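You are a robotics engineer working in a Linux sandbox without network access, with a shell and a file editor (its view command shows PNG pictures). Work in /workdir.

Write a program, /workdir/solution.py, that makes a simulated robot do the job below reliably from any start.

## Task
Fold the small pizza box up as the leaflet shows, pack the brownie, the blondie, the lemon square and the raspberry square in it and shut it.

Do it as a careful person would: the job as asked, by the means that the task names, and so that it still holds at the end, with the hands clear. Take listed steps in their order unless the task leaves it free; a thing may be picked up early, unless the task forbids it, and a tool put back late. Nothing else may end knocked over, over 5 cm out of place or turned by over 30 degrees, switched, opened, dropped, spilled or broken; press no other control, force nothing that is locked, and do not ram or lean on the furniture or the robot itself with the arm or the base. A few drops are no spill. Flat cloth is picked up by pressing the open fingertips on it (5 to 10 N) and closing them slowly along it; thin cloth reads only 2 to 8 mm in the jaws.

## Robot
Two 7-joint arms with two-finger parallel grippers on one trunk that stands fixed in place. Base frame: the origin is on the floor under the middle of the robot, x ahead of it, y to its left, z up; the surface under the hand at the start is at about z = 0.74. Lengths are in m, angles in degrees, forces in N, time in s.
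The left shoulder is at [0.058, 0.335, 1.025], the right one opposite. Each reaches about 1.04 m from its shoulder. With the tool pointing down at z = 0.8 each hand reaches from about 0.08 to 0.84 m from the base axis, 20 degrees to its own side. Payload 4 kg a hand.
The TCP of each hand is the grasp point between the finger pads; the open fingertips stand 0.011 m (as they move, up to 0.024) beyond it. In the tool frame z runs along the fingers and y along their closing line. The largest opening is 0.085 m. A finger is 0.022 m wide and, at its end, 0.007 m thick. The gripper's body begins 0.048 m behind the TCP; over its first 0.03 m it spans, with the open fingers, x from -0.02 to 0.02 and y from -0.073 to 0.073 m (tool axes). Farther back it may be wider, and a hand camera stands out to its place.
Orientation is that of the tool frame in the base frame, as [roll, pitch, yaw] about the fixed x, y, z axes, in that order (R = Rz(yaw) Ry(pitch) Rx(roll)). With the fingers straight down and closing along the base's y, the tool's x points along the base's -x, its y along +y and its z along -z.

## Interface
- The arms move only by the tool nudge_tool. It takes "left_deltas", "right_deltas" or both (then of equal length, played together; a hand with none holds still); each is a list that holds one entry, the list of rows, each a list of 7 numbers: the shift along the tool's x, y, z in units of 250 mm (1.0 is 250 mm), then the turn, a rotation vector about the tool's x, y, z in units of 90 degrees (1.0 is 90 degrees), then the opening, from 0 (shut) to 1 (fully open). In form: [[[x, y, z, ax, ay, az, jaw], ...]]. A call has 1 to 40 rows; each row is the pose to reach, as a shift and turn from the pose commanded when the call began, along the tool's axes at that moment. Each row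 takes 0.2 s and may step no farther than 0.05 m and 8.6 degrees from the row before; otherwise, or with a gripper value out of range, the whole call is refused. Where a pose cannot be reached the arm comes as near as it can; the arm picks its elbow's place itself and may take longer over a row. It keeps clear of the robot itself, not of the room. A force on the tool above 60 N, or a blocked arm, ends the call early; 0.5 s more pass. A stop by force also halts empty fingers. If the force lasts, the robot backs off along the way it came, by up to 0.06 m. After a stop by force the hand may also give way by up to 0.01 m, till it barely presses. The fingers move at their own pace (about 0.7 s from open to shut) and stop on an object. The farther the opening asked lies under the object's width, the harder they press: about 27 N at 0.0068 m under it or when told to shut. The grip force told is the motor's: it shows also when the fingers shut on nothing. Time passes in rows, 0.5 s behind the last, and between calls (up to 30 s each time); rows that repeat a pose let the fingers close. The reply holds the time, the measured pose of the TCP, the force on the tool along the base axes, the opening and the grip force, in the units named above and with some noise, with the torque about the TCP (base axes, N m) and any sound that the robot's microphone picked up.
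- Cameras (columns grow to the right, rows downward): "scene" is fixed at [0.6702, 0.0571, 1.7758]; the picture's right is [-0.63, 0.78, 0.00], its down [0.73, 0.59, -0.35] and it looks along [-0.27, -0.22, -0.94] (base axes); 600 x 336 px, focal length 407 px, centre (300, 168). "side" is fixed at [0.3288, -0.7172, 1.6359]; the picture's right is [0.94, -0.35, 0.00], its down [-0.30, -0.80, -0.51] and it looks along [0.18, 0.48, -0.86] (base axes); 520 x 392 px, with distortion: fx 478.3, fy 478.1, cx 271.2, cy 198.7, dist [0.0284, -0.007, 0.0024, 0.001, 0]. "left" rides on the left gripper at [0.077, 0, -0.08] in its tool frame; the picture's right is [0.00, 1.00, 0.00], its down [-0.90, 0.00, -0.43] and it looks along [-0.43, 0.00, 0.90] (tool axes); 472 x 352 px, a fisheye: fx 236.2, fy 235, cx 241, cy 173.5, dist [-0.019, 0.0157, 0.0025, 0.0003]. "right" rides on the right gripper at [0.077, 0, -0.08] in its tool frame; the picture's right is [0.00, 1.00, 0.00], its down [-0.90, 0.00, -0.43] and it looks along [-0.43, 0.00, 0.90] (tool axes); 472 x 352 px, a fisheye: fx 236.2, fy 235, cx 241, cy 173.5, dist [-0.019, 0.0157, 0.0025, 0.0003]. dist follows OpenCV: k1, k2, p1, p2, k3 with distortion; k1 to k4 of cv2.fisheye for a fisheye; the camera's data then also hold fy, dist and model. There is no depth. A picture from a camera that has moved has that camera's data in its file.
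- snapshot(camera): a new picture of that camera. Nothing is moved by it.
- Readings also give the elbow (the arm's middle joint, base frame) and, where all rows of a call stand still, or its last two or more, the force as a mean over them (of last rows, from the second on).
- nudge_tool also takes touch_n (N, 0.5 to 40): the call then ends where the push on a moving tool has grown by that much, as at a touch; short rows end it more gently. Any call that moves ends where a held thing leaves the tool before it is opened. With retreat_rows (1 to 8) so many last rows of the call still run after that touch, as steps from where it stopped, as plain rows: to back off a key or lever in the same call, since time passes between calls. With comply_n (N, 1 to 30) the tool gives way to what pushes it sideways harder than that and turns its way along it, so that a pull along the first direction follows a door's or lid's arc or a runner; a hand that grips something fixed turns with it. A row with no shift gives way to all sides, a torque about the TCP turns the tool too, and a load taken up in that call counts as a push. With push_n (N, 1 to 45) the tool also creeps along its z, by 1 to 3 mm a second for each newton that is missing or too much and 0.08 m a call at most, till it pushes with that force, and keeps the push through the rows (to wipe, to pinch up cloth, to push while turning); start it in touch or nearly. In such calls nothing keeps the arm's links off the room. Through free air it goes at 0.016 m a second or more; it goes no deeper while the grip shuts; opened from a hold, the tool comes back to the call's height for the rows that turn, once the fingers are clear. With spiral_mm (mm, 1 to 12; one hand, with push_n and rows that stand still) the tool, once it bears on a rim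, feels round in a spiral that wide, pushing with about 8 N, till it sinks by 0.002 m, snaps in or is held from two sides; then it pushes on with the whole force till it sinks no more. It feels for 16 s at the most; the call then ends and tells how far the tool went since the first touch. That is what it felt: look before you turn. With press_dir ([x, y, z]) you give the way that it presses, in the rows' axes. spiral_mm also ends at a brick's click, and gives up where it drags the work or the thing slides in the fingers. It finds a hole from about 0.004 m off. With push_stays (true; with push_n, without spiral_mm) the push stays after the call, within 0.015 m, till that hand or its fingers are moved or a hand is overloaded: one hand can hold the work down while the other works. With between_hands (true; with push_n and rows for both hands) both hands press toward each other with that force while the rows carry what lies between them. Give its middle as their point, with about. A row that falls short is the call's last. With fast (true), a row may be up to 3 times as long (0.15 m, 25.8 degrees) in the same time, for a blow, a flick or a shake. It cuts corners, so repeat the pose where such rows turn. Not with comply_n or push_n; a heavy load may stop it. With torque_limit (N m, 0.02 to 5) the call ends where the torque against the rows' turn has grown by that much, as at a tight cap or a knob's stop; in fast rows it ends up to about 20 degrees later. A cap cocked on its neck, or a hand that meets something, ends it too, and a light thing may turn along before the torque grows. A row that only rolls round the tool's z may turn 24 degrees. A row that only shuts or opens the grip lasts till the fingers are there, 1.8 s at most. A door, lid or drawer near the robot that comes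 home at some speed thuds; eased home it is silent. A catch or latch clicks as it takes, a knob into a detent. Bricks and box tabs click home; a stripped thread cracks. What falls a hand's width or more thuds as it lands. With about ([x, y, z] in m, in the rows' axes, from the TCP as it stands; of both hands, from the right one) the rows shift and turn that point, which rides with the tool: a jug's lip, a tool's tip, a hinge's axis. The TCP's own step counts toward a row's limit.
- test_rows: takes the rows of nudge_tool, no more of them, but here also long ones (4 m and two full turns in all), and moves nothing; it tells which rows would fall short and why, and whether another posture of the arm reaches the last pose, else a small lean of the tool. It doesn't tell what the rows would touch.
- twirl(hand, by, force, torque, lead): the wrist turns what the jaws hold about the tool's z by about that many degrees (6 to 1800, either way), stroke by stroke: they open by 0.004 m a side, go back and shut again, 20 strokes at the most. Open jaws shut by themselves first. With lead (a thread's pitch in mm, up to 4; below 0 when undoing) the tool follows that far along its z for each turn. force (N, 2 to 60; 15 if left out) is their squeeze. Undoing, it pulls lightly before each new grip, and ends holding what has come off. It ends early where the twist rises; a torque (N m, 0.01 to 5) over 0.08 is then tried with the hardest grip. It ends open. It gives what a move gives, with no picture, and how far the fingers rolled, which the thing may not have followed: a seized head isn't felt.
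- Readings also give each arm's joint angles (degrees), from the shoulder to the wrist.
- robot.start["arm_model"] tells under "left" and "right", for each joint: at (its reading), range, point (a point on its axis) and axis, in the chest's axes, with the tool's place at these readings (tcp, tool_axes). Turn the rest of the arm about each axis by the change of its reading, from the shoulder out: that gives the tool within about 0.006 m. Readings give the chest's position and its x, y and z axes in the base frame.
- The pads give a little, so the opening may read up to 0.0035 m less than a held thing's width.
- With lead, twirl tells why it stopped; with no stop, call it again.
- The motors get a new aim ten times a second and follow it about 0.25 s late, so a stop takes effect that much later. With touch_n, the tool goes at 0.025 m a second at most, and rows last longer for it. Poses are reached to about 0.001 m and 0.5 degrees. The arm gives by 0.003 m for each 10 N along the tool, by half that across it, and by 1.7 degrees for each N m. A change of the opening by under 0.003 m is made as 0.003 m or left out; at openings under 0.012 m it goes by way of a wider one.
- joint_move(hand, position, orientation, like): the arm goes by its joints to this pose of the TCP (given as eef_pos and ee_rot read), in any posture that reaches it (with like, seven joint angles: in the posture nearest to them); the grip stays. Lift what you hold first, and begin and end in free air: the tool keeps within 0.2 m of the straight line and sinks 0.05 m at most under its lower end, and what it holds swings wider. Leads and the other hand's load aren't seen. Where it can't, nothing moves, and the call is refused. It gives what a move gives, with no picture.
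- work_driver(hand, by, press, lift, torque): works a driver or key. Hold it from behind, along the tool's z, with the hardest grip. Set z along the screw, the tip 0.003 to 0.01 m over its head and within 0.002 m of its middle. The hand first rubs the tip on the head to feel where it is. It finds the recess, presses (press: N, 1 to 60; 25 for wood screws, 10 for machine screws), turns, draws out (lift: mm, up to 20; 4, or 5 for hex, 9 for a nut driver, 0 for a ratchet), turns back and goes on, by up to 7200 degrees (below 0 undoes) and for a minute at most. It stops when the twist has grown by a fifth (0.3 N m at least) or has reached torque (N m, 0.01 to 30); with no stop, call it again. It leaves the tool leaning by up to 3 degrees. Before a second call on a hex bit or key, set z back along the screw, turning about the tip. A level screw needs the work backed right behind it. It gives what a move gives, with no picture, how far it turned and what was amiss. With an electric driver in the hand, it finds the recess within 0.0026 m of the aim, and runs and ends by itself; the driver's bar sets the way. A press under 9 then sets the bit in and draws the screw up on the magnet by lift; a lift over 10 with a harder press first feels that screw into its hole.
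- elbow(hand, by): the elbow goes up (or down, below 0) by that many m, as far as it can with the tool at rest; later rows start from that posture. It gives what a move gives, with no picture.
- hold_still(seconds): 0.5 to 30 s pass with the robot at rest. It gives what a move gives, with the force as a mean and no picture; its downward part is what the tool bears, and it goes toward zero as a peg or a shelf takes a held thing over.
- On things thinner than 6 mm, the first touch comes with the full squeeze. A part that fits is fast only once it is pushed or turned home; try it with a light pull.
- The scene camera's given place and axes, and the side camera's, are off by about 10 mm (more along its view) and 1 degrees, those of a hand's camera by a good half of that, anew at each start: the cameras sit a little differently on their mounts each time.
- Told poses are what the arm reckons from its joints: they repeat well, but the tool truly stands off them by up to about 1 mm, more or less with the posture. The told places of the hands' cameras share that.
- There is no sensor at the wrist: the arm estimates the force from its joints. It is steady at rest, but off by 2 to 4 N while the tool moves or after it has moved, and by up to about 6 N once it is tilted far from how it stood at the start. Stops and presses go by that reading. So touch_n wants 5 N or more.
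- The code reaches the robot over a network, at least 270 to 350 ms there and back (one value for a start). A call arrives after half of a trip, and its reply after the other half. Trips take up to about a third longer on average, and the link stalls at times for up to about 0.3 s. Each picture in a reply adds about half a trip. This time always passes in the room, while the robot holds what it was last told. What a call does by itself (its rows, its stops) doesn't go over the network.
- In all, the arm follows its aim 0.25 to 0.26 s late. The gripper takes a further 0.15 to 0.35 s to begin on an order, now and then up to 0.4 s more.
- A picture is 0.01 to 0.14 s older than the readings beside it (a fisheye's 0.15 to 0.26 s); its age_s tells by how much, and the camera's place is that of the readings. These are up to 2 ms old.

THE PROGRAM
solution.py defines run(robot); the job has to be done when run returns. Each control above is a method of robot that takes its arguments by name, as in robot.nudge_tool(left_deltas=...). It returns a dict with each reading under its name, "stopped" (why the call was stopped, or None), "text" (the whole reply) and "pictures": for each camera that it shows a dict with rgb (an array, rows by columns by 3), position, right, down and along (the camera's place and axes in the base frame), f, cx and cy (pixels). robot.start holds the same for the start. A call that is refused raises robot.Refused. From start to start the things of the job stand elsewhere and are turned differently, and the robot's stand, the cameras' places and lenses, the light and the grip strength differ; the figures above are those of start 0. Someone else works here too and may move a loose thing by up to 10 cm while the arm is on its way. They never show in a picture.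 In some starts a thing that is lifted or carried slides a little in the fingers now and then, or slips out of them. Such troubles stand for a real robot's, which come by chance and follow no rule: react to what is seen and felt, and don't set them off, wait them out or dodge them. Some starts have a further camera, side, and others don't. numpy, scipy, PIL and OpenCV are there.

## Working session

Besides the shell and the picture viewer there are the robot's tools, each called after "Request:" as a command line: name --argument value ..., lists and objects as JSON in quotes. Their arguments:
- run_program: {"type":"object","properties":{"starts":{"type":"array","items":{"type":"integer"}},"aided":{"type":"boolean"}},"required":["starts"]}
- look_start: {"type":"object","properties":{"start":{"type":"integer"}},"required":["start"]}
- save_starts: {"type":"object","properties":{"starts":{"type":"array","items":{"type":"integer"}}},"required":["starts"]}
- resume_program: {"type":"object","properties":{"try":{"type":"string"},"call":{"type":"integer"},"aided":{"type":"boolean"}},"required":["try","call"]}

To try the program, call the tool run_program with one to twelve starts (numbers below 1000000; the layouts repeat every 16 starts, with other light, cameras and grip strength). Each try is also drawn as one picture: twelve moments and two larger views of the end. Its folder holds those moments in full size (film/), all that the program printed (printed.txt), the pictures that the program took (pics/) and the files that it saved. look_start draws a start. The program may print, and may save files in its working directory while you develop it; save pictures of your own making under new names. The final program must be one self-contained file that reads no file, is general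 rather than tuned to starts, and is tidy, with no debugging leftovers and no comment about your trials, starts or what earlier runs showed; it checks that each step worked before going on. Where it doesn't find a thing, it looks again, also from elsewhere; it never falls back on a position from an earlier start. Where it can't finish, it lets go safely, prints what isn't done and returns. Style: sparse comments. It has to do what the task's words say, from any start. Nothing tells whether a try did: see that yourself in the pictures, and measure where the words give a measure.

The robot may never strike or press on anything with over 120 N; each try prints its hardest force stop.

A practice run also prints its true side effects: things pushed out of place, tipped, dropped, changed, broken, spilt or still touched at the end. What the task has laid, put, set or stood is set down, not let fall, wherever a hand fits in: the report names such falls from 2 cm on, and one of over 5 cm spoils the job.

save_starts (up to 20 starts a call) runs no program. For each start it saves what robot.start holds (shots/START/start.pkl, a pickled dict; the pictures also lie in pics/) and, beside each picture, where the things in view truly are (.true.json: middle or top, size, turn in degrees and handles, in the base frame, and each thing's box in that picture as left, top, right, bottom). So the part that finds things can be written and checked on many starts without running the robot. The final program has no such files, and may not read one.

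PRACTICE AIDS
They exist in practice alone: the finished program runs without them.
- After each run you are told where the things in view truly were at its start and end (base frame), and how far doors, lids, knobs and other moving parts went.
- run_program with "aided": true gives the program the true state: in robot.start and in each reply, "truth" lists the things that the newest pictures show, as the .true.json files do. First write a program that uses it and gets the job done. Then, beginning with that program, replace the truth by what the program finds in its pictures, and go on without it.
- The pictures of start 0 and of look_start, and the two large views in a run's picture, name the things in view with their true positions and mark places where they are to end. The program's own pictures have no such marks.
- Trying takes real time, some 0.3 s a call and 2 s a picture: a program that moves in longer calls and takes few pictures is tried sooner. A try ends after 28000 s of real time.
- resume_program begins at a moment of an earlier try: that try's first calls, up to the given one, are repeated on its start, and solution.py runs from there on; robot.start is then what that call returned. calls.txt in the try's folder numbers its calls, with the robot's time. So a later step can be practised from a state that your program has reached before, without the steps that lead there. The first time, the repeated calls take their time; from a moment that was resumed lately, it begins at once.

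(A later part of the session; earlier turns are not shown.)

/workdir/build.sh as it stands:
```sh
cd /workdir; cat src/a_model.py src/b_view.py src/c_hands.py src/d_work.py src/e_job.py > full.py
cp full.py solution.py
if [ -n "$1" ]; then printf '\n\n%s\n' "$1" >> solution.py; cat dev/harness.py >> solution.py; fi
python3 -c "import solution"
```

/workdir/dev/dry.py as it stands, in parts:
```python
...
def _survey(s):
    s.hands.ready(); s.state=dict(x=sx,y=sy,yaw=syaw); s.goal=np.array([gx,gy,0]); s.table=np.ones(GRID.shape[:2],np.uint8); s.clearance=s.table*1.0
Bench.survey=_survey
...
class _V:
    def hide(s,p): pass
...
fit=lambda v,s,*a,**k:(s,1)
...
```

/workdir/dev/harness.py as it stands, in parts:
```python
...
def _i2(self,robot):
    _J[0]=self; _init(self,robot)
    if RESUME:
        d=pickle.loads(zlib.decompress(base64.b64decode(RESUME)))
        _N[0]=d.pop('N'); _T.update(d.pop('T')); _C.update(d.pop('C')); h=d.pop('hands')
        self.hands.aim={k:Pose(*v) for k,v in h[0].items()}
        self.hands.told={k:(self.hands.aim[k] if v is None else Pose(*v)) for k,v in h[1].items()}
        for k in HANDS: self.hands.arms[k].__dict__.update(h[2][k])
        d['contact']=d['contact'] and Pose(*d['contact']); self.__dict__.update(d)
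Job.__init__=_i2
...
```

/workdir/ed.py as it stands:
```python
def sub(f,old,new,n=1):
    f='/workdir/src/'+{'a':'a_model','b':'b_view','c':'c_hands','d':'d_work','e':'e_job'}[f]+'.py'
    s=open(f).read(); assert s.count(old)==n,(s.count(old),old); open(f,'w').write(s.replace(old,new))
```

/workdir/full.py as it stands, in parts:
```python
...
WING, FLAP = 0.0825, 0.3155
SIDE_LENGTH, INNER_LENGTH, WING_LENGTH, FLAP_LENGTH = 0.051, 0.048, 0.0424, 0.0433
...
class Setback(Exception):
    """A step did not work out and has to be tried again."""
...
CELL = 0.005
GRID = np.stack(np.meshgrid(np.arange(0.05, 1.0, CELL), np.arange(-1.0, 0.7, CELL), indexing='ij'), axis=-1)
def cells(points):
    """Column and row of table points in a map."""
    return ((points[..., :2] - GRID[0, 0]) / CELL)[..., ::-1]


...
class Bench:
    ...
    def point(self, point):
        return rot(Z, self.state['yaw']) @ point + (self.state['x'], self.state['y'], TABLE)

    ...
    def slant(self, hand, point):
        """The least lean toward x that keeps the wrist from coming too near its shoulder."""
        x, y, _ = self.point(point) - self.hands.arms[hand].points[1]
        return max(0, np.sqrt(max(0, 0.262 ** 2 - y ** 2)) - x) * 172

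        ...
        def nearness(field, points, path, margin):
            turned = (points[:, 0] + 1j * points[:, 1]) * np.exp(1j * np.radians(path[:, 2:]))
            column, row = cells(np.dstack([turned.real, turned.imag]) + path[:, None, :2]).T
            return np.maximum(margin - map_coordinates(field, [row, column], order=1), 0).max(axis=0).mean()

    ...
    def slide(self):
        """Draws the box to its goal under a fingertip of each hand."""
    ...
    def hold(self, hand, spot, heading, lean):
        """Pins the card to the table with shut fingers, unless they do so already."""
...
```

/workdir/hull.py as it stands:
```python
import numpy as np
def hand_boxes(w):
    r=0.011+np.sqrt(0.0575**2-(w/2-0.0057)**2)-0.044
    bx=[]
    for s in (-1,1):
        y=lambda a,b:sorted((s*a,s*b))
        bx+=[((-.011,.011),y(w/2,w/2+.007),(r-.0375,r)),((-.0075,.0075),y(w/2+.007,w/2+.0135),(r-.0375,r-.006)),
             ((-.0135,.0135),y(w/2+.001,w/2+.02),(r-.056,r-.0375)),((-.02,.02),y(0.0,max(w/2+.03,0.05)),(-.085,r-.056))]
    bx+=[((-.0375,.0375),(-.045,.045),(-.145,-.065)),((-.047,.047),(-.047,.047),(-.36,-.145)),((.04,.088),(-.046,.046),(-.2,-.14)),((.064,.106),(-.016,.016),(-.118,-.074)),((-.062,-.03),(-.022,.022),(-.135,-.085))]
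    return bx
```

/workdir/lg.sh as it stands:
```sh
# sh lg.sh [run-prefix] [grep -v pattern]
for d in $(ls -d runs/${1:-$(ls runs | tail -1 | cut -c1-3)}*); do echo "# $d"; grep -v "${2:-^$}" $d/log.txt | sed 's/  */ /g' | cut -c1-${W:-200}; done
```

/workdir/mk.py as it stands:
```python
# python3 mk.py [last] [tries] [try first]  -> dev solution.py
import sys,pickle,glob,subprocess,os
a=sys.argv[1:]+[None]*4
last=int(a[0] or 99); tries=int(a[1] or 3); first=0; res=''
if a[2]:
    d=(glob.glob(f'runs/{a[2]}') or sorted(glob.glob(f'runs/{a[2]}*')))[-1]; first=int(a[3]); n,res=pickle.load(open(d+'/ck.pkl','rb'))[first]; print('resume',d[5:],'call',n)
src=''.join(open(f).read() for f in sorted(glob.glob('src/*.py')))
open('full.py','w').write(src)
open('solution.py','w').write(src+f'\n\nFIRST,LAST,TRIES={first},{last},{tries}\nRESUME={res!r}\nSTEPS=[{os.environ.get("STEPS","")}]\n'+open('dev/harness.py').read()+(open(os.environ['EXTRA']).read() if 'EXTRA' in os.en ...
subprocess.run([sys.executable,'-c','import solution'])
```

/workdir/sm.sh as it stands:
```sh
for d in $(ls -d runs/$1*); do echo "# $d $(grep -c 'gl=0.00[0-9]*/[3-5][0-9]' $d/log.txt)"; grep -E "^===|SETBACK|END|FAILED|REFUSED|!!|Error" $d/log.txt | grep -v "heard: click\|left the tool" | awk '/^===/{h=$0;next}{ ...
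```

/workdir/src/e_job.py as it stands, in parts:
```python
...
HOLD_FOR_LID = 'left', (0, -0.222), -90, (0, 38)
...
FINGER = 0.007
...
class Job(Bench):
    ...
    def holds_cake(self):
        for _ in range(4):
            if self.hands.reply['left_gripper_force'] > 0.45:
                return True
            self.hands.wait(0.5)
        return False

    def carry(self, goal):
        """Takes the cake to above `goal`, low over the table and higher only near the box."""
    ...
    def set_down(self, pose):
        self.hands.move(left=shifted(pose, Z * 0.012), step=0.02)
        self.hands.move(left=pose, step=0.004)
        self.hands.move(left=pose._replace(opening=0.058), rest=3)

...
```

```bash
cd /workdir; grep -l "slipped out" runs/*/log.txt; grep -h "SETBACK" runs/05[13]_*/log.txt runs/061_*/log.txt | sort | uniq -c; cat > /tmp/p.py <<'EOF'
from ed import sub
sub('d', "self.table = self.clearance = self.goal = None", "self.inland = self.clearance = self.goal = None")
sub('d', '''        self.table = cv2.fillConvexPoly(np.zeros_like(bare), cv2.convexHull(cv2.findNonZero(bare)), 1)
        free = cv2.morphologyEx(bare | blank, cv2.MORPH_CLOSE, small) & self.table
        taken = cv2.erode(self.table, small, iterations=3) & (1 - free)
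        self.clearance = cv2.distanceTransform(1 - taken, cv2.DIST_L2, 5) * CELL
''', '''        table = cv2.fillConvexPoly(np.zeros_like(bare), cv2.convexHull(cv2.findNonZero(bare)), 1)
        free = cv2.morphologyEx(bare | blank, cv2.MORPH_CLOSE, small) & table
        taken = cv2.erode(table, small, iterations=3) & (1 - free)
        self.inland, self.clearance = (cv2.distanceTransform(mask, cv2.DIST_L2, 5) * CELL for mask in (table, 1 - taken))
''')
sub('d', "room = (x > -0.158)", "room = (x > -0.168)")
sub('d', '''        on_table = cv2.distanceTransform(self.table, cv2.DIST_L2, 5) * CELL

''', '''
''')
sub('d', "nearness(on_table, spots", "nearness(self.inland, spots")
sub('d', '''    def park(self, *hands):''', '''    def margin(self, point):
        """How far a point of the base frame lies from the table's edge."""
        return map_coordinates(self.inland, cells(point)[::-1, None], order=1)[0]

    def park(self, *hands):''')
sub('e', "if self.table[tuple(np.round(cells(cake.place)[::-1]).astype(int))]]", "if self.margin(cake.place) > 0]")
sub('e', '''        hand, spot, heading, (_, lean) = HOLD_FOR_LID
        self.hold(hand, spot, heading, (round(self.slant('right', (s * 0.132, -0.226, 0))), lean))
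''', '''        finger = s * (WING + WING_LENGTH + FINGER), -0.226, 0
        if self.margin(self.point(finger)) < 0.018:
            self.slide()
        hand, spot, heading, (_, lean) = HOLD_FOR_LID
        self.hold(hand, spot, heading, (round(self.slant('right', finger)), lean))
''')
sub('e', '''        self.carry(lookout)
        if not self.holds_cake():
            raise Setback('the cake slipped out of the fingers')
        view = self.view('left')
        view.hide(self.hands.aim['left'].position + list(product((-0.04, 0.04), (-0.034, 0.034), (-0.034, 0.01))))
        if fit([view], self.state, {'x': 0.002, 'y': 0.002}, (6, 6))[1] < 0.6:
            self.carry(grip)
            self.set_down(grip)
            raise Setback('the box is not where it was')
        self.carry(goal)
''', '''        try:
            self.carry(lookout)
            if not self.holds_cake():
                raise Setback('the cake slipped out of the fingers')
            view = self.view('left')
            view.hide(self.hands.aim['left'].position + list(product((-0.04, 0.04), (-0.034, 0.034), (-0.034, 0.01))))
            if fit([view], self.state, {'x': 0.002, 'y': 0.002}, (6, 6))[1] < 0.6:
                raise Setback('the box is not where it was')
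            self.carry(goal)
        except Setback:
            if self.holds_cake():
                self.carry(grip)
                self.set_down(grip)
            raise
''')
EOF
PYTHONPATH=. python3 /tmp/p.py; grep -n "self.table" src/*.py dev/mapt.py dev/dry.py
sed -i 's/s.table=np.ones(GRID.shape\[:2\],np.uint8); s.clearance=s.table\*1.0/s.inland=s.clearance=np.ones(GRID.shape[:2])/' dev/dry.py
python3 - <<'EOF'
import re
p='/workdir/dev/harness.py'; s=open(p).read()
if "'inland'" not in s:
    s=s.replace("        d['contact']=d['contact'] and","        if 'inland' not in d: d['inland']=cv2.distanceTransform(d.pop('table'),cv2.DIST_L2,5)*CELL\n        d['contact']=d['contact'] and")
    open(p,'w').write(s)
EOF
cat dev/mapt.py; python3 dev/dry.py .51 -.14 .5 -.17 23 | tail -22
```

```text
runs/042_start0/log.txt
      1    SETBACK a finger met something beside the cake
     10    SETBACK the arm was stopped
      7    SETBACK the box is not where it was
      1    SETBACK the far side fell back
      5    SETBACK the finger missed the edge
     21    SETBACK the finger slipped off the near wing
      1    SETBACK the inner wall jammed between the jaws
      4    SETBACK the near wing fell back
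      1    SETBACK the tabs did not click
src/b_view.py:16:        self.table = self.level < 0.27
src/b_view.py:85:        return int(self.card[mask].sum()) - int(self.table[mask].sum())
import sys,pickle,glob
sys.path.insert(0,'/workdir')
exec(''.join(open(f).read() for f in sorted(glob.glob('/workdir/src/*.py'))))
start=pickle.load(open('/workdir/shots/0/start.pkl','rb'))
class R:
    start=start
out=[]
for d in sys.argv[1:]:
    P=pickle.load(open(f'/workdir/runs/{d}/pics.pkl','rb'))
    m={p['cam']:p['mount'] for p in P[8:10]}
    V=[View(p,p['cam'],m[p['cam']]) for p in P[:8]]
    J=Job(R); J.state=P[8]['state']; J.map_table(V)
    print(d,J.goal,{k:round(float(v),3) for k,v in J.state.items()})
    img=np.zeros(GRID.shape[:2]+(3,),np.uint8)
    img[J.table>0]=(90,90,90); img[J.clearance==0]=(0,0,255)
    img[...,1]|=(footprint(dict(zip(PLACE,J.goal)))*100).astype(np.uint8)
    img[...,0]|=(footprint(J.state)*160).astype(np.uint8)
    out.append(img[::-1,::-1])
while len(out)%4: out.append(out[0]*0)
cv2.imwrite('/workdir/pics/a.png',np.vstack([np.hstack(out[i:i+4]) for i in range(0,len(out),4)]))

total 756.8000000000188 223
find the box j7 left travel<ready 504 4 (-180, -9)
find the box j7 right travel<ready 504 4 (-180, 9)
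front wall far left travel<square_sides 504 0.013 [ 0.623 -0.09   0.864]
cake 1 far left travel<_lib 504 0.012 [ 0.545 -0.175  0.874]
```

```bash
cd /workdir; grep -c "missed the edge\|finger met something\|did not click\|far side fell" runs/05[13]_*/log.txt | grep -v ":0"; sed -i 's/J.table>0/J.inland>0/' dev/mapt.py; python3 dev/mapt.py $(cd runs; ls -d 061_*) 053_start8 053_start9 053_start12 053_start14; grep -B12 "finger met something" runs/05[13]_*/log.txt | cut -c1-190; grep -B8 "missed the edge" runs/05[13]_*/log.txt | cut -c1-190 | head -40
```

```text
runs/051_start10/log.txt:2
runs/051_start6/log.txt:1
runs/053_start13/log.txt:4
runs/053_start7/log.txt:1
061_start16 [ 0.45 -0.19  0.  ] {'x': 0.404, 'y': -0.207, 'yaw': 18.378}
061_start17 [ 0.505 -0.14   0.   ] {'x': 0.499, 'y': -0.172, 'yaw': 22.692}
061_start19 [ 0.46  -0.155  0.   ] {'x': 0.419, 'y': -0.219, 'yaw': 12.979}
061_start20 [ 0.45 -0.19  0.  ] {'x': 0.514, 'y': -0.195, 'yaw': -22.078}
061_start21 [ 0.445 -0.205  0.   ] {'x': 0.38, 'y': -0.202, 'yaw': -19.091}
061_start22 [ 0.455 -0.165  0.   ] {'x': 0.524, 'y': -0.148, 'yaw': -8.583}
061_start23 [ 0.46  -0.155  0.   ] {'x': 0.439, 'y': -0.031, 'yaw': -0.457}
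061_start26 [ 0.505 -0.16   0.   ] {'x': 0.55, 'y': -0.141, 'yaw': 12.958}
061_start27 [ 0.42  -0.185  0.   ] {'x': 0.455, 'y': -0.216, 'yaw': 0.941}
061_start29 [ 0.505 -0.115  0.   ] {'x': 0.498, 'y': -0.22, 'yaw': 33.026}
061_start31 [ 0.45  -0.165  0.   ] {'x': 0.384, 'y': -0.078, 'yaw': 31.503}
061_start34 [ 0.375 -0.215  0.   ] {'x': 0.411, 'y': -0.265, 'yaw': -14.076}
053_start8 [ 0.455 -0.16   0.   ] {'x': 0.535, 'y': -0.175, 'yaw': -38.582}
053_start9 [ 0.45  -0.165  0.   ] {'x': 0.44, 'y': -0.091, 'yaw': -18.817}
053_start12 [ 0.45  -0.165  0.   ] {'x': 0.376, 'y': -0.078, 'yaw': -0.763}
053_start14 [ 0.45  -0.165  0.   ] {'x': 0.483, 'y': -0.113, 'yaw': -45.104}
runs/051_start10/log.txt-[352] 885s pick<pack   
runs/051_start10/log.txt-[353] 887s pick<pack  gl=0.0516/1.2 
runs/051_start10/log.txt-[354] 889s pick<pack  gl=0.0472/2.3 
runs/051_start10/log.txt-[355] 896s carry<pack  gl=0.0472/1.9 blon=[0.539, -0.098, 0.819]/-91.0
runs/051_start10/log.txt-[357] 898s set_down<pack  gl=0.0472/1.2 blon=[0.539, -0.097, 0.77]/-91.0
runs/051_start10/log.txt-[358] 899s set_down<pack  gl=0.0472/2.3 blon=[0.538, -0.097, 0.758]/-91.0
runs/051_start10/log.txt-[359] 901s set_down<pack   
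runs/051_start10/log.txt-   fit p113 err 1.1 1.0 -0.6 sh0.91 flap=75/63
runs/051_start10/log.txt-=== 16 cake 4 (attempt 0) call 361 t=903
runs/051_start10/log.txt-   fit p114 err 1.0 0.8 -0.5 sh0.84 flap=75/63
runs/051_start10/log.txt-[369] 920s pick<pack   
runs/051_start10/log.txt-[370] 922s pick<pack   
runs/051_start10/log.txt:   SETBACK a finger met something beside the cake
runs/053_start13/log.txt-[59] 147s press_edge<fold   
runs/053_start13/log.txt-     !! right hand out of reach, approached as far as the arm can: row 3 (row 3: joint 4 at its end (1 is at the shoulder); short by 0.005 m and 0.0 degrees)
runs/053_start13/log.txt-[60] 149s press_edge<fold   
runs/053_start13/log.txt-     !! right hand out of reach, approached as far as the arm can: row 3 (row 3: joint 4 at its end (1 is at the shoulder); short by 0.005 m and 0.0 degrees)
runs/053_start13/log.txt-[61] 150s press_edge<fold   
runs/053_start13/log.txt-     !! right hand out of reach, approached as far as the arm can: row 3 (row 3: joint 4 at its end (1 is at the shoulder); short by 0.005 m and 1.0 degrees)
runs/053_start13/log.txt-[62] 152s press_edge<fold   
runs/053_start13/log.txt-     !! right hand out of reach, approached as far as the arm can: row 3 (row 3: joint 4 at its end (1 is at the shoulder); short by 0.006 m and 1.0 degrees)
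runs/053_start13/log.txt:   SETBACK the finger missed the edge
--
runs/053_start13/log.txt-[81] 188s press_edge<fold   
runs/053_start13/log.txt-     !! right hand out of reach, approached as far as the arm can: row 3 (row 3: joint 4 at its end (1 is at the shoulder); short by 0.005 m and 0.0 degrees)
runs/053_start13/log.txt-[82] 189s press_edge<fold   
runs/053_start13/log.txt-     !! right hand out of reach, approached as far as the arm can: row 3 (row 3: joint 4 at its end (1 is at the shoulder); short by 0.005 m and 0.0 degrees)
runs/053_start13/log.txt-[83] 191s press_edge<fold   
runs/053_start13/log.txt-     !! right hand out of reach, approached as far as the arm can: row 3 (row 3: joint 4 at its end (1 is at the shoulder); short by 0.005 m and 1.0 degrees)
runs/053_start13/log.txt-[84] 192s press_edge<fold   
runs/053_start13/log.txt-     !! right hand out of reach, approached as far as the arm can: row 3 (row 3: joint 4 at its end (1 is at the shoulder); short by 0.006 m and 1.0 degrees)
runs/053_start13/log.txt:   SETBACK the finger missed the edge
--
runs/053_start13/log.txt-[103] 229s press_edge<fold   
runs/053_start13/log.txt-     !! right hand out of reach, approached as far as the arm can: row 3 (row 3: joint 4 at its end (1 is at the shoulder); short by 0.005 m and 0.0 degrees)
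runs/053_start13/log.txt-[104] 230s press_edge<fold   
runs/053_start13/log.txt-     !! right hand out of reach, approached as far as the arm can: row 3 (row 3: joint 4 at its end (1 is at the shoulder); short by 0.005 m and 1.0 degrees)
runs/053_start13/log.txt-[105] 232s press_edge<fold   
runs/053_start13/log.txt-     !! right hand out of reach, approached as far as the arm can: row 3 (row 3: joint 4 at its end (1 is at the shoulder); short by 0.005 m and 1.0 degrees)
runs/053_start13/log.txt-[106] 233s press_edge<fold   
runs/053_start13/log.txt-     !! right hand out of reach, approached as far as the arm can: row 3 (row 3: joint 4 at its end (1 is at the shoulder); short by 0.005 m and 1.0 degrees)
runs/053_start13/log.txt:   SETBACK the finger missed the edge
--
runs/053_start13/log.txt-[125] 270s press_edge<fold   
runs/053_start13/log.txt-     !! right hand out of reach, approached as far as the arm can: row 3 (row 3: joint 4 at its end (1 is at the shoulder); short by 0.005 m and 0.0 degrees)
runs/053_start13/log.txt-[126] 272s press_edge<fold   
runs/053_start13/log.txt-     !! right hand out of reach, approached as far as the arm can: row 3 (row 3: joint 4 at its end (1 is at the shoulder); short by 0.005 m and 0.0 degrees)
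runs/053_start13/log.txt-[127] 273s press_edge<fold   
runs/053_start13/log.txt-     !! right hand out of reach, approached as far as the arm can: row 3 (row 3: joint 4 at its end (1 is at the shoulder); short by 0.005 m and 1.0 degrees)
runs/053_start13/log.txt-[128] 275s press_edge<fold   
runs/053_start13/log.txt-     !! right hand out of reach, approached as far as the arm can: row 3 (row 3: joint 4 at its end (1 is at the shoulder); short by 0.005 m and 1.0 degrees)
runs/053_start13/log.txt:   SETBACK the finger missed the edge
--
```

View /workdir/pics/a.png

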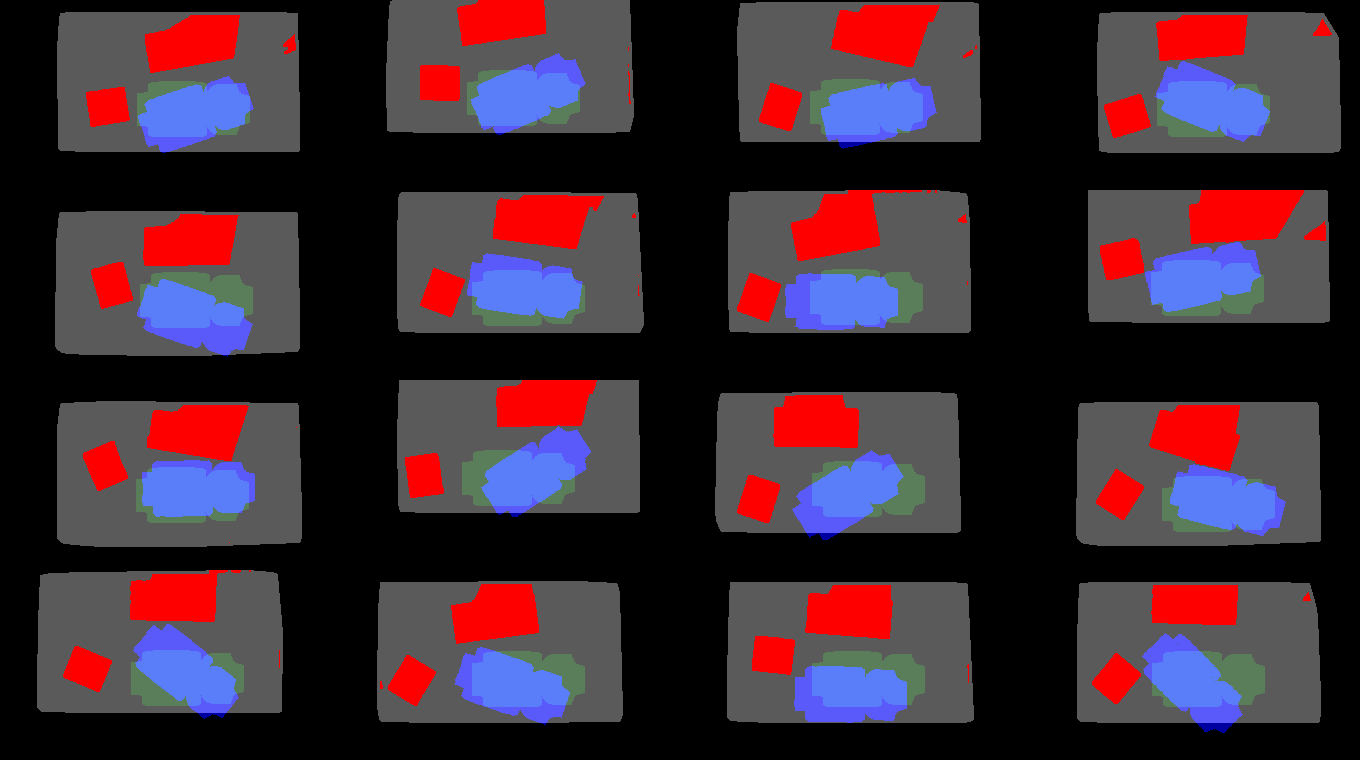

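```bash
cd /workdir; cat > /tmp/p.py <<'EOF'
from ed import sub
sub('d', "room = (x > -0.168)", "room = (x > -0.158)")
sub('d', '''        cost = 0.002 * blocked + np.abs(GRID[..., 0] - 0.45) + 1.5 * np.abs(reach - 0.635)
''', '''        cost = (0.002 * blocked + np.abs(GRID[..., 0] - 0.45) + 1.5 * np.abs(reach - 0.635)
                + 1.5 * np.maximum(0.18 - self.inland, 0))
''')
EOF
PYTHONPATH=. python3 /tmp/p.py; python3 dev/mapt.py $(cd runs; ls -d 061_*) 053_start8 | cut -c1-45; python3 dev/dry.py .46 -.155 .5 -.17 23 | tail -3; python3 mk.py 17 4 061_start22 10
```

```text
061_start16 [ 0.45 -0.19  0.  ] {'x': 0.404, 
061_start17 [ 0.5  -0.14  0.  ] {'x': 0.499, 
061_start19 [ 0.465 -0.15   0.   ] {'x': 0.41
061_start20 [ 0.45 -0.19  0.  ] {'x': 0.514, 
061_start21 [ 0.445 -0.205  0.   ] {'x': 0.38
061_start22 [ 0.45  -0.165  0.   ] {'x': 0.52
061_start23 [ 0.46  -0.155  0.   ] {'x': 0.43
061_start26 [ 0.495 -0.125  0.   ] {'x': 0.55
061_start27 [ 0.42  -0.185  0.   ] {'x': 0.45
061_start29 [ 0.51 -0.11  0.  ] {'x': 0.498, 
061_start31 [ 0.45  -0.165  0.   ] {'x': 0.38
061_start34 [ 0.375 -0.215  0.   ] {'x': 0.41
053_start8 [ 0.46  -0.155  0.   ] {'x': 0.535
total 756.0000000000186 223
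find the box j7 left travel<ready 504 4 (-180, -9)
find the box j7 right travel<ready 504 4 (-180, 9)
resume 061_start22 call 192
```

```bash
cd /workdir; python3 dev/dry.py .52 -.11 .5 -.22 33 | tail -4
```

```text
total 754.4000000000183 223
find the box j7 left travel<ready 504 4 (-180, -9)
find the box j7 right travel<ready 504 4 (-180, 9)
```

Request:
resume_program --try "061_start22" --call 192 --aided true

```text
start 22: the program ran to its end; ended at 926 s after 165 calls; force stops 0; side effects: none; picture: runs/062_start22/film.png
truly, at the start (base frame, m): small pizza box middle [0.524, -0.15, 0.741], turned 171.0 degrees; brownie middle [0.453, 0.239, 0.762], turned -107.0 degrees; small pizza box inside top [0.523, -0.152, 0.743], turned 171.0 degrees; blondie middle [0.423, 0.159, 0.762], turned -114.0 degrees; lemon square middle [0.547, 0.205, 0.762], turned -112.0 degrees; raspberry square middle [0.517, 0.124, 0.762], turned -105.0 degrees; small pizza box front wall middle [0.541, -0.034, 0.741], turned to -0.0 degrees (shut 90.0, open 0.0); small pizza box left side middle [0.635, -0.167, 0.741], turned to 0.0 degrees (shut 90.0, open 0.0); small pizza box right side middle [0.413, -0.133, 0.741], turned to 0.0 degrees (shut 90.0, open 0.0); small pizza box wall top middle [0.545, -0.005, 0.741], turned to -0.0 degrees (shut 90.0, open 0.0); small pizza box back wall middle [0.506, -0.266, 0.741], turned to -0.0 degrees (shut 90.0, open 0.0); small pizza box left front ear middle [0.652, -0.05, 0.741], turned to -0.0 degrees (shut 90.0, open 0.0); small pizza box right front ear middle [0.43, -0.017, 0.741], turned to -0.0 degrees (shut 90.0, open 0.0); cooling board middle [0.485, 0.182, 0.745], turned -110.0 degrees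; small pizza box inner wall middle [0.55, 0.023, 0.741], turned to 0.0 degrees (shut 90.0, open 0.0); small pizza box left back ear middle [0.617, -0.282, 0.741], turned to 0.0 degrees (shut 90.0, open 0.0)
truly, at the end (base frame, m): small pizza box middle [0.457, -0.171, 0.741], turned 179.0 degrees; brownie middle [0.423, -0.203, 0.755], turned -91.0 degrees; small pizza box inside top [0.456, -0.172, 0.743], turned 179.0 degrees; blondie middle [0.424, -0.139, 0.755], turned -91.0 degrees; lemon square middle [0.493, -0.14, 0.755], turned -91.0 degrees; raspberry square middle [0.494, -0.204, 0.755], turned -91.0 degrees; small pizza box wall top middle [0.458, -0.082, 0.792], turned to 93.0 degrees (shut 90.0, open 0.0); small pizza box back wall middle [0.455, -0.263, 0.767], turned to 87.7 degrees (shut 90.0, open 0.0); small pizza box right back ear middle [0.398, -0.258, 0.766], turned to 89.5 degrees (shut 90.0, open 0.0); small pizza box left back ear middle [0.513, -0.26, 0.766], turned to 89.5 degrees (shut 90.0, open 0.0); small pizza box front wall middle [0.458, -0.079, 0.767], turned to 89.5 degrees (shut 90.0, open 0.0); small pizza box lid middle [0.456, -0.178, 0.789], turned to 94.5 degrees (shut 90.0, open 0.0); small pizza box inner wall middle [0.458, -0.086, 0.767], turned to 86.2 degrees (shut 90.0, open 0.0); small pizza box lid flap middle [0.458, -0.091, 0.765], turned to 85.3 degrees (shut 90.0, open 0.0); small pizza box right front ear middle [0.401, -0.082, 0.766], turned to 89.6 degrees (shut 90.0, open 0.0); small pizza box left front ear middle [0.514, -0.083, 0.766], turned to 89.6 degrees (shut 90.0, open 0.0)
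truly, parts that move: small pizza box front wall turns from 90 (shut) to 0 (open) degrees: -0 at the start, -0 to 90.7 on the way, 89.5 at the end; small pizza box left side turns from 90 (shut) to 0 (open) degrees: 0 at the start, 0 to 158.8 on the way, 91.3 at the end; small pizza box right side turns from 90 (shut) to 0 (open) degrees: 0 at the start, 0 to 159.6 on the way, 91.4 at the end; small pizza box wall top turns from 90 (shut) to 0 (open) degrees: -0 at the start, -0 to 94.7 on the way, 93 at the end; small pizza box back wall turns from 90 (shut) to 0 (open) degrees: -0 at the start, -0.7 to 90.5 on the way, 87.7 at the end; small pizza box left front ear turns from 90 (shut) to 0 (open) degrees: -0 at the start, -71.9 to 150.6 on the way, 89.6 at the end; small pizza box right front ear turns from 90 (shut) to 0 (open) degrees: -0 at the start, -74.3 to 149.1 on the way, 89.6 at the end; small pizza box inner wall turns from 90 (shut) to 0 (open) degrees: 0 at the start, 0 to 140.2 on the way, 86.2 at the end
The box is folded, packed and shut.
```

```bash
cd /workdir; sh lg.sh 062_start22 | cut -c1-170 | head -60; sh sm.sh 062
```

```text
# runs/062_start22
=== 10 near wing (attempt 0) call 192 t=532
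[193] 539s travel<park x=0.435 y=-0.159 yaw=-4
 fit p1 err -1.2 1.6 0.5 sh1.00 fbe=81/88
[197] 551s slide<wing x=0.458 y=-0.169 yaw=0
 fit p3 err -0.8 1.2 0.1 sh0.99 fbe=82/88
 fit p5 err 0.5 0.9 -0.2 sh1.00 fbe=81/88
[204] 565s hold<wing L[-4,5,32] hz=1.6 
 fit p7 err -0.6 1.0 -0.0 sh1.00 fbe=81/88
[208] 571s press_edge<fold L[-4,4,32] hz=1.6 tip=-138.6,-224.8,4.5 
[209] 574s press_edge<fold L[5,1,26] R[-14,-1,7] hz=1.6 tip=-129.9,-225.3,-0.6 
[210] 575s press_edge<fold L[5,2,26] R[-18,-2,6] hz=1.6 tip=-129.2,-225.3,-0.6 
[211] 578s fold<wing L[6,1,25] R[-18,-1,5] hz=1.6 tip=-121.7,-224.5,22.4 nw=33
[212] 580s fold<wing L[-1,0,30] R[-4,0,12] hz=1.5 tip=-89.2,-224.0,37.0 nw=90
 fit p9 err 1.7 2.9 -0.2 sh0.88 fbe=81/88
 MEASURE near wing 90 true 90
[215] 584s fold<wing L[-2,0,30] hz=1.5 tip=-46.0,-222.3,8.0 nw=171
[216] 594s fold<wing L[-2,0,30] hz=1.5 tip=-45.9,-222.7,7.9 
[217] 597s fold<wing L[-2,1,30] hz=1.5 nw=103
 fit p11 err -0.0 2.5 -0.0 sh0.99 fbe=81/88
 MEASURE near wing 103 true 103
=== 11 flap (attempt 0) call 220 t=599
 fit p13 err -0.8 2.6 0.1 sh1.00 fbe=81/88
[224] 607s press_edge<fold L[-2,1,30] hz=1.5 tip=-0.1,-369.5,5.7 
[225] 610s press_edge<fold L[-2,10,33] R[0,-17,7] hz=1.6 tip=-0.2,-362.7,-0.6 
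[226] 611s press_edge<fold L[-2,10,33] R[0,-18,3] hz=1.6 tip=-0.2,-362.3,-0.6 
[227] 613s fold<flap L[-1,10,33] R[0,-16,6] hz=1.6 tip=-0.2,-353.4,24.8 flap=37
[228] 616s fold<flap L[-2,1,31] R[-3,-6,16] hz=1.5 tip=-0.2,-323.4,41.9 flap=86
 fit p15 err -0.3 1.9 -0.0 sh1.00 fbe=81/88
 MEASURE flap 85 true 86
[231] 620s fold<flap L[-2,1,31] R[-2,0,13] hz=1.5 tip=0.4,-310.7,36.6 flap=107
[232] 629s fold<flap L[-2,1,31] R[-2,0,13] hz=1.5 tip=0.5,-310.6,36.6 
[233] 632s fold<flap L[-2,2,32] hz=1.5 flap=63
 fit p17 err 0.9 -0.1 -0.1 sh0.93 fbe=81/88
 MEASURE flap 64 true 63
=== 12 back wall (attempt 0) call 236 t=636
[237] 644s travel<park y=-0.166
 fit p19 err 1.9 -0.9 0.2 sh0.96 fbe=82/88
[241] 651s hold<back_wall R[1,0,27] hz=1.9 
 fit p21 err -1.8 0.6 -0.2 sh0.98 fbe=81/88
[245] 659s back_wall L[-1,14,5] R[0,-7,28] 
[246] 663s back_wall L[1,2,7] R[1,-2,28] y=-0.257 tilt=90 bw=90
[247] 673s back_wall L[1,2,6] R[1,-2,28] 
[248] 677s back_wall x=0.456 y=-0.173 tilt=0 bw=26 lid=-2
 fit p23 err 1.0 0.7 -0.8 sh0.99 fbe=81/87
 MEASURE back wall 26 true 26
=== 13 cake 1 (attempt 0) call 251 t=680
 fit p24 err 1.9 0.9 -0.5 sh0.83 fbe=81/87
[259] 698s pick<pack 
[260] 702s pick<pack 
[261] 704s pick<pack 
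[262] 706s pick<pack gl=0.0516/0.6 
[263] 708s pick<pack gl=0.0481/2.0 
[264] 712s carry<pack gl=0.0481/0.9 rasp=[0.493, -0.206, 0.82]/-91.0
[266] 715s carry<pack gl=0.0481/1.0 
[267] 716s set_down<pack gl=0.0481/1.3 rasp=[0.493, -0.207, 0.772]/-91.0
[268] 718s set_down<pack gl=0.0481/1.0 rasp=[0.493, -0.206, 0.759]/-91.0
[269] 720s set_down<pack yaw=-1 rasp=[0.493, -0.206, 0.755]/-91.0
 fit p28 err 2.5 0.5 0.4 sh0.99 fbe=81/87
=== 14 cake 2 (attempt 0) call 271 t=723
# runs/062_start22 0
END yaw=-1 tilt=0 nbe=90 nw=102 bw=88 lid=94 ns=91 flap=85 fbe=90 fw=102 fs=91 nfe=90 fw=90 wt=93 iw=86 ffe=90 t=926 cpu=19
```

```bash
cd /workdir; sh build.sh; python3 -m pyflakes solution.py 2>&1 | head; awk 'length>125{print FILENAME": "FNR": "length}' solution.py; grep -n "#\|truth\|open(\|pickle\|print(" solution.py; wc -l solution.py; python3 -c "import solution"; tail -25 solution.py
```

```text
python3.13: No module named pyflakes
17:# Box frame: origin under the middle of the base, y toward the front wall, z up.
127:BLOOM = 0.33  # pixels by which bright card spreads over the darker table
267:def footprint(state):
282:        inside = footprint({**state, 'x': middle[0], 'y': middle[1], 'yaw': yaw})
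522:HOLD, DRAG = 32, 12  # newtons
523:MOST_GIVE = 0.031  # an arm that stays much farther behind its aim counts as blocked
618:        blank = cv2.dilate(footprint(self.state), small)
626:        # The room that the flat blank and the fingers around it need.
743:# How the idle hand holds the card down: hand, spot, heading, lean away from the working hand.
750:GRIPS = 0.055, 0.0512, 0.0478  # openings; closing in small steps leaves no dent
751:GRIP_HEIGHT, CARRY = 0.006, 0.07  # of the fingertips, over a cake's foot and over the table
934:        for pose in closing:  # the jaws go first: if they lag, the inner finger slides off the wall's end
1213:            print(f'{name}: {reason}')
1224:    print('Not done: ' + ', '.join(name for name, _ in steps) if steps else 'The box is folded, packed and shut.')
1224 solution.py
                + [('flap', self.flap), ('back wall', self.back_wall)]
                + [(f'cake {count}', partial(self.pack, count)) for count in (1, 2, 3, 4)]
                + [('shut the lid', self.shut)])


def succeeds(job, name, step):
    for attempt in range(4):
        try:
            if attempt and job.goal is not None:
                job.regroup(name)
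            step(attempt)
            return True
        except Setback as reason:
            print(f'{name}: {reason}')
    return False


def run(robot):
    job = Job(robot)
    steps = job.steps()
    while steps and succeeds(job, *steps[0]):
        steps.pop(0)
    with suppress(Setback):
        job.withdraw()
    print('Not done: ' + ', '.join(name for name, _ in steps) if steps else 'The box is folded, packed and shut.')
```

View /workdir/runs/061_start34/film.png

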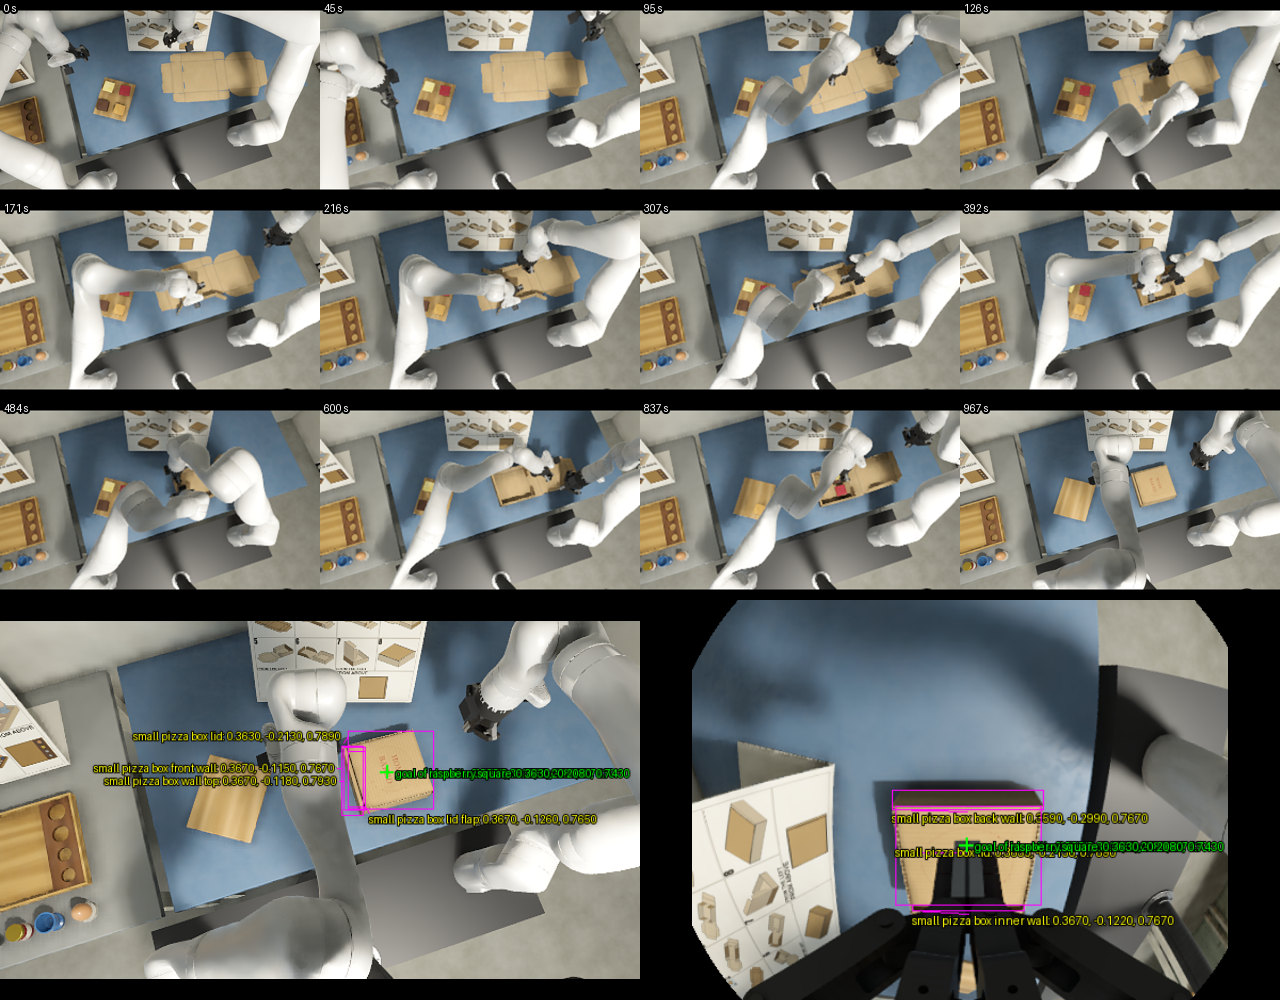

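```bash
cd /workdir; python3 - <<'EOF'
import ast,re,collections
s=open('solution.py').read(); t=ast.parse(s)
c=collections.Counter(re.findall(r'[A-Za-z_]\w*',s))
names={n.name for n in ast.walk(t) if isinstance(n,(ast.FunctionDef,ast.ClassDef))}|{n.id for n in ast.walk(t) if isinstance(n,ast.Name) and isinstance(n.ctx,ast.Store)}|{a.asname or a.name for n in ast.walk(t) if isinstance(n,(ast.Import,ast.ImportFrom)) for a in n.names}
print('used once:',[n for n in names if c[n]<2])
EOF
cp solution.py pure_063.py
```

```text
used once: ['OWNER', 'run', 'X']
```

Request:
run_program --starts '[97,98,99,101,102,103,104,105,106,108,109,110]' --aided false

```text
start 97: the program ran to its end; ended at 926 s after 361 calls; force stops 0; side effects: none; picture: runs/063_start97/film.png
truly, at the start (base frame, m): small pizza box middle [0.498, -0.172, 0.741], turned -157.0 degrees; brownie middle [0.535, 0.147, 0.762], turned 1.0 degrees; small pizza box inside top [0.499, -0.174, 0.743], turned -157.0 degrees; blondie middle [0.621, 0.144, 0.762], turned -6.0 degrees; lemon square middle [0.538, 0.247, 0.762], turned -4.0 degrees; raspberry square middle [0.624, 0.244, 0.762], turned 3.0 degrees; small pizza box right side middle [0.395, -0.216, 0.741], turned to 0.0 degrees (shut 90.0, open 0.0); small pizza box right front ear middle [0.35, -0.107, 0.741], turned to -0.0 degrees (shut 90.0, open 0.0); small pizza box front wall middle [0.453, -0.064, 0.741], turned to -0.0 degrees (shut 90.0, open 0.0); small pizza box right back ear middle [0.44, -0.323, 0.741], turned to 0.0 degrees (shut 90.0, open 0.0); cooling board middle [0.579, 0.195, 0.745], turned -2.0 degrees; small pizza box wall top middle [0.442, -0.038, 0.741], turned to -0.0 degrees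 (shut 90.0, open 0.0); small pizza box back wall middle [0.544, -0.281, 0.741], turned to -0.0 degrees (shut 90.0, open 0.0); small pizza box inner wall middle [0.431, -0.011, 0.741], turned to 0.0 degrees (shut 90.0, open 0.0); small pizza box left side middle [0.602, -0.129, 0.741], turned to 0.0 degrees (shut 90.0, open 0.0); small pizza box left front ear middle [0.556, -0.021, 0.741], turned to -0.0 degrees (shut 90.0, open 0.0)
truly, at the end (base frame, m): small pizza box middle [0.487, -0.14, 0.741], turned 180.0 degrees; brownie middle [0.452, -0.174, 0.755], turned 1.0 degrees; small pizza box inside top [0.487, -0.141, 0.743], turned 180.0 degrees; blondie middle [0.521, -0.174, 0.755], turned -90.0 degrees; lemon square middle [0.52, -0.109, 0.755], turned -90.0 degrees; raspberry square middle [0.451, -0.106, 0.755], turned 0.0 degrees; small pizza box wall top middle [0.488, -0.051, 0.792], turned to 90.9 degrees (shut 90.0, open 0.0); small pizza box back wall middle [0.486, -0.232, 0.767], turned to 87.7 degrees (shut 90.0, open 0.0); small pizza box right back ear middle [0.429, -0.228, 0.766], turned to 89.5 degrees (shut 90.0, open 0.0); small pizza box left back ear middle [0.544, -0.228, 0.766], turned to 89.5 degrees (shut 90.0, open 0.0); small pizza box front wall middle [0.488, -0.048, 0.767], turned to 89.5 degrees (shut 90.0, open 0.0); small pizza box inner wall middle [0.488, -0.055, 0.767], turned to 88.3 degrees (shut 90.0, open 0.0); small pizza box lid middle [0.487, -0.147, 0.789], turned to 94.5 degrees (shut 90.0, open 0.0); small pizza box lid flap middle [0.488, -0.059, 0.765], turned to 85.3 degrees (shut 90.0, open 0.0); small pizza box left front ear middle [0.544, -0.052, 0.766], turned to 89.6 degrees (shut 90.0, open 0.0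); small pizza box right front ear middle [0.431, -0.051, 0.766], turned to 89.6 degrees (shut 90.0, open 0.0)
truly, parts that move: small pizza box right side turns from 90 (shut) to 0 (open) degrees: 0 at the start, 0 to 159.4 on the way, 91.3 at the end; small pizza box right front ear turns from 90 (shut) to 0 (open) degrees: -0 at the start, -73.8 to 151 on the way, 89.6 at the end; small pizza box front wall turns from 90 (shut) to 0 (open) degrees: -0 at the start, -0 to 90.6 on the way, 89.5 at the end; small pizza box right back ear turns from 90 (shut) to 0 (open) degrees: 0 at the start, -73.7 to 149.4 on the way, 89.5 at the end; small pizza box wall top turns from 90 (shut) to 0 (open) degrees: -0 at the start, -0 to 92.7 on the way, 90.9 at the end; small pizza box back wall turns from 90 (shut) to 0 (open) degrees: -0 at the start, -0.3 to 90.5 on the way, 87.7 at the end; small pizza box inner wall turns from 90 (shut) to 0 (open) degrees: 0 at the start, 0 to 138.8 on the way, 88.3 at the end; small pizza box left side turns from 90 (shut) to 0 (open) degrees: 0 at the start, 0 to 158.5 on the way, 91.4 at the end
The box is folded, packed and shut.

start 98: the program ran to its end; ended at 922 s after 364 calls; force stops 0; side effects: none; picture: runs/063_start98/film.png
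truly, at the start (base frame, m): small pizza box middle [0.411, -0.265, 0.741], turned 166.0 degrees; brownie middle [0.405, 0.258, 0.762], turned -119.0 degrees; small pizza box inside top [0.41, -0.267, 0.743], turned 166.0 degrees; blondie middle [0.36, 0.186, 0.762], turned -126.0 degrees; lemon square middle [0.49, 0.205, 0.762], turned -124.0 degrees; raspberry square middle [0.445, 0.132, 0.762], turned -117.0 degrees; small pizza box left side middle [0.52, -0.292, 0.741], turned to 0.0 degrees (shut 90.0, open 0.0); small pizza box left front ear middle [0.548, -0.178, 0.741], turned to -0.0 degrees (shut 90.0, open 0.0); small pizza box front wall middle [0.439, -0.151, 0.741], turned to -0.0 degrees (shut 90.0, open 0.0); pizza box leaflet middle [0.69, -0.175, 0.873], turned -108.0 degrees; small pizza box wall top middle [0.447, -0.123, 0.741], turned to -0.0 degrees (shut 90.0, open 0.0); small pizza box left back ear middle [0.491, -0.406, 0.741], turned to 0.0 degrees (shut 90.0, open 0.0); small pizza box back wall middle [0.382, -0.379, 0.741], turned to -0.0 degrees (shut 90.0, open 0.0); small pizza box inner wall middle [0.453, -0.096, 0.741], turned to 0.0 degrees (shut 90.0, open 0.0); small pizza box right side middle [0.302, -0.238, 0.741], turned to 0.0 degrees (shut 90.0, open 0.0); cooling board middle [0.425, 0.195, 0.745], turned -122.0 degrees
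truly, at the end (base frame, m): small pizza box middle [0.368, -0.205, 0.741], turned 176.0 degrees; brownie middle [0.403, -0.242, 0.755], turned -94.0 degrees; small pizza box inside top [0.368, -0.207, 0.743], turned 176.0 degrees; blondie middle [0.339, -0.171, 0.755], turned -94.0 degrees; lemon square middle [0.407, -0.175, 0.755], turned -94.0 degrees; raspberry square middle [0.334, -0.237, 0.755], turned -94.0 degrees; small pizza box wall top middle [0.374, -0.117, 0.793], turned to 90.4 degrees (shut 90.0, open 0.0); small pizza box back wall middle [0.362, -0.298, 0.767], turned to 87.7 degrees (shut 90.0, open 0.0); small pizza box right back ear middle [0.305, -0.29, 0.766], turned to 89.5 degrees (shut 90.0, open 0.0); small pizza box left back ear middle [0.42, -0.297, 0.766], turned to 89.5 degrees (shut 90.0, open 0.0); small pizza box front wall middle [0.374, -0.114, 0.767], turned to 89.5 degrees (shut 90.0, open 0.0); small pizza box lid middle [0.368, -0.212, 0.79], turned to 94.1 degrees (shut 90.0, open 0.0); small pizza box inner wall middle [0.374, -0.121, 0.767], turned to 88.8 degrees (shut 90.0, open 0.0); small pizza box lid flap middle [0.374, -0.125, 0.766], turned to 85.6 degrees (shut 90.0, open 0.0); small pizza box left front ear middle [0.431, -0.121, 0.766], turned to 89.6 degrees (shut 90.0, open 0.0); small pizza box right front ear middle [0.318, -0.113, 0.766], turned to 89.6 degrees (shut 90.0, open 0.0)
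truly, parts that move: small pizza box left side turns from 90 (shut) to 0 (open) degrees: 0 at the start, 0 to 159.5 on the way, 91.3 at the end; small pizza box left front ear turns from 90 (shut) to 0 (open) degrees: -0 at the start, -74.1 to 152.7 on the way, 89.6 at the end; small pizza box front wall turns from 90 (shut) to 0 (open) degrees: -0 at the start, -0 to 90.7 on the way, 89.5 at the end; small pizza box wall top turns from 90 (shut) to 0 (open) degrees: -0 at the start, -0 to 92.1 on the way, 90.4 at the end; small pizza box left back ear turns from 90 (shut) to 0 (open) degrees: 0 at the start, -74.1 to 151.7 on the way, 89.5 at the end; small pizza box back wall turns from 90 (shut) to 0 (open) degrees: -0 at the start, -0.1 to 90.5 on the way, 87.7 at the end; small pizza box inner wall turns from 90 (shut) to 0 (open) degrees: 0 at the start, 0 to 139.2 on the way, 88.8 at the end; small pizza box right side turns from 90 (shut) to 0 (open) degrees: 0 at the start, 0 to 159.4 on the way, 91.4 at the end
The box is folded, packed and shut.

start 99: the program ran to its end; ended at 884 s after 345 calls; force stops 0; side effects: none; picture: runs/063_start99/film.png
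truly, at the start (base frame, m): small pizza box middle [0.418, -0.218, 0.741], turned -167.0 degrees; brownie middle [0.426, 0.249, 0.762], turned -105.0 degrees; small pizza box inside top [0.418, -0.22, 0.743], turned -167.0 degrees; blondie middle [0.4, 0.167, 0.762], turned -112.0 degrees; lemon square middle [0.521, 0.219, 0.762], turned -110.0 degrees; raspberry square middle [0.495, 0.137, 0.762], turned -103.0 degrees; small pizza box left side middle [0.527, -0.193, 0.741], turned to 0.0 degrees (shut 90.0, open 0.0); small pizza box left back ear middle [0.553, -0.307, 0.741], turned to 0.0 degrees (shut 90.0, open 0.0); small pizza box back wall middle [0.444, -0.332, 0.741], turned to -0.0 degrees (shut 90.0, open 0.0); small pizza box left front ear middle [0.501, -0.078, 0.741], turned to -0.0 degrees (shut 90.0, open 0.0); cooling board middle [0.46, 0.193, 0.745], turned -108.0 degrees; small pizza box front wall middle [0.392, -0.104, 0.741], turned to -0.0 degrees (shut 90.0, open 0.0); small pizza box wall top middle [0.385, -0.075, 0.741], turned to -0.0 degrees (shut 90.0, open 0.0); small pizza box right side middle [0.309, -0.243, 0.741], turned to 0.0 degrees (shut 90.0, open 0.0); small pizza box inner wall middle [0.379, -0.048, 0.741], turned to 0.0 degrees (shut 90.0, open 0.0); small pizza box right back ear middle [0.335, -0.357, 0.741], turned to 0.0 degrees (shut 90.0, open 0.0)
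truly, at the end (base frame, m): small pizza box middle [0.452, -0.145, 0.741], turned 179.0 degrees; brownie middle [0.417, -0.178, 0.755], turned -91.0 degrees; small pizza box inside top [0.452, -0.147, 0.743], turned 179.0 degrees; blondie middle [0.419, -0.114, 0.755], turned -91.0 degrees; lemon square middle [0.489, -0.114, 0.755], turned -91.0 degrees; raspberry square middle [0.489, -0.179, 0.755], turned -90.0 degrees; small pizza box wall top middle [0.453, -0.057, 0.792], turned to 90.7 degrees (shut 90.0, open 0.0); small pizza box back wall middle [0.451, -0.238, 0.767], turned to 87.7 degrees (shut 90.0, open 0.0); small pizza box right back ear middle [0.394, -0.233, 0.766], turned to 89.5 degrees (shut 90.0, open 0.0); small pizza box left back ear middle [0.508, -0.234, 0.766], turned to 89.5 degrees (shut 90.0, open 0.0); small pizza box front wall middle [0.453, -0.053, 0.767], turned to 89.5 degrees (shut 90.0, open 0.0); small pizza box lid middle [0.452, -0.152, 0.789], turned to 94.5 degrees (shut 90.0, open 0.0); small pizza box inner wall middle [0.453, -0.061, 0.767], turned to 88.5 degrees (shut 90.0, open 0.0); small pizza box lid flap middle [0.453, -0.065, 0.765], turned to 85.3 degrees (shut 90.0, open 0.0); small pizza box right front ear middle [0.396, -0.056, 0.766], turned to 89.6 degrees (shut 90.0, open 0.0); small pizza box left front ear middle [0.51, -0.058, 0.766], turned to 89.6 degrees (shut 90.0, open 0.0)
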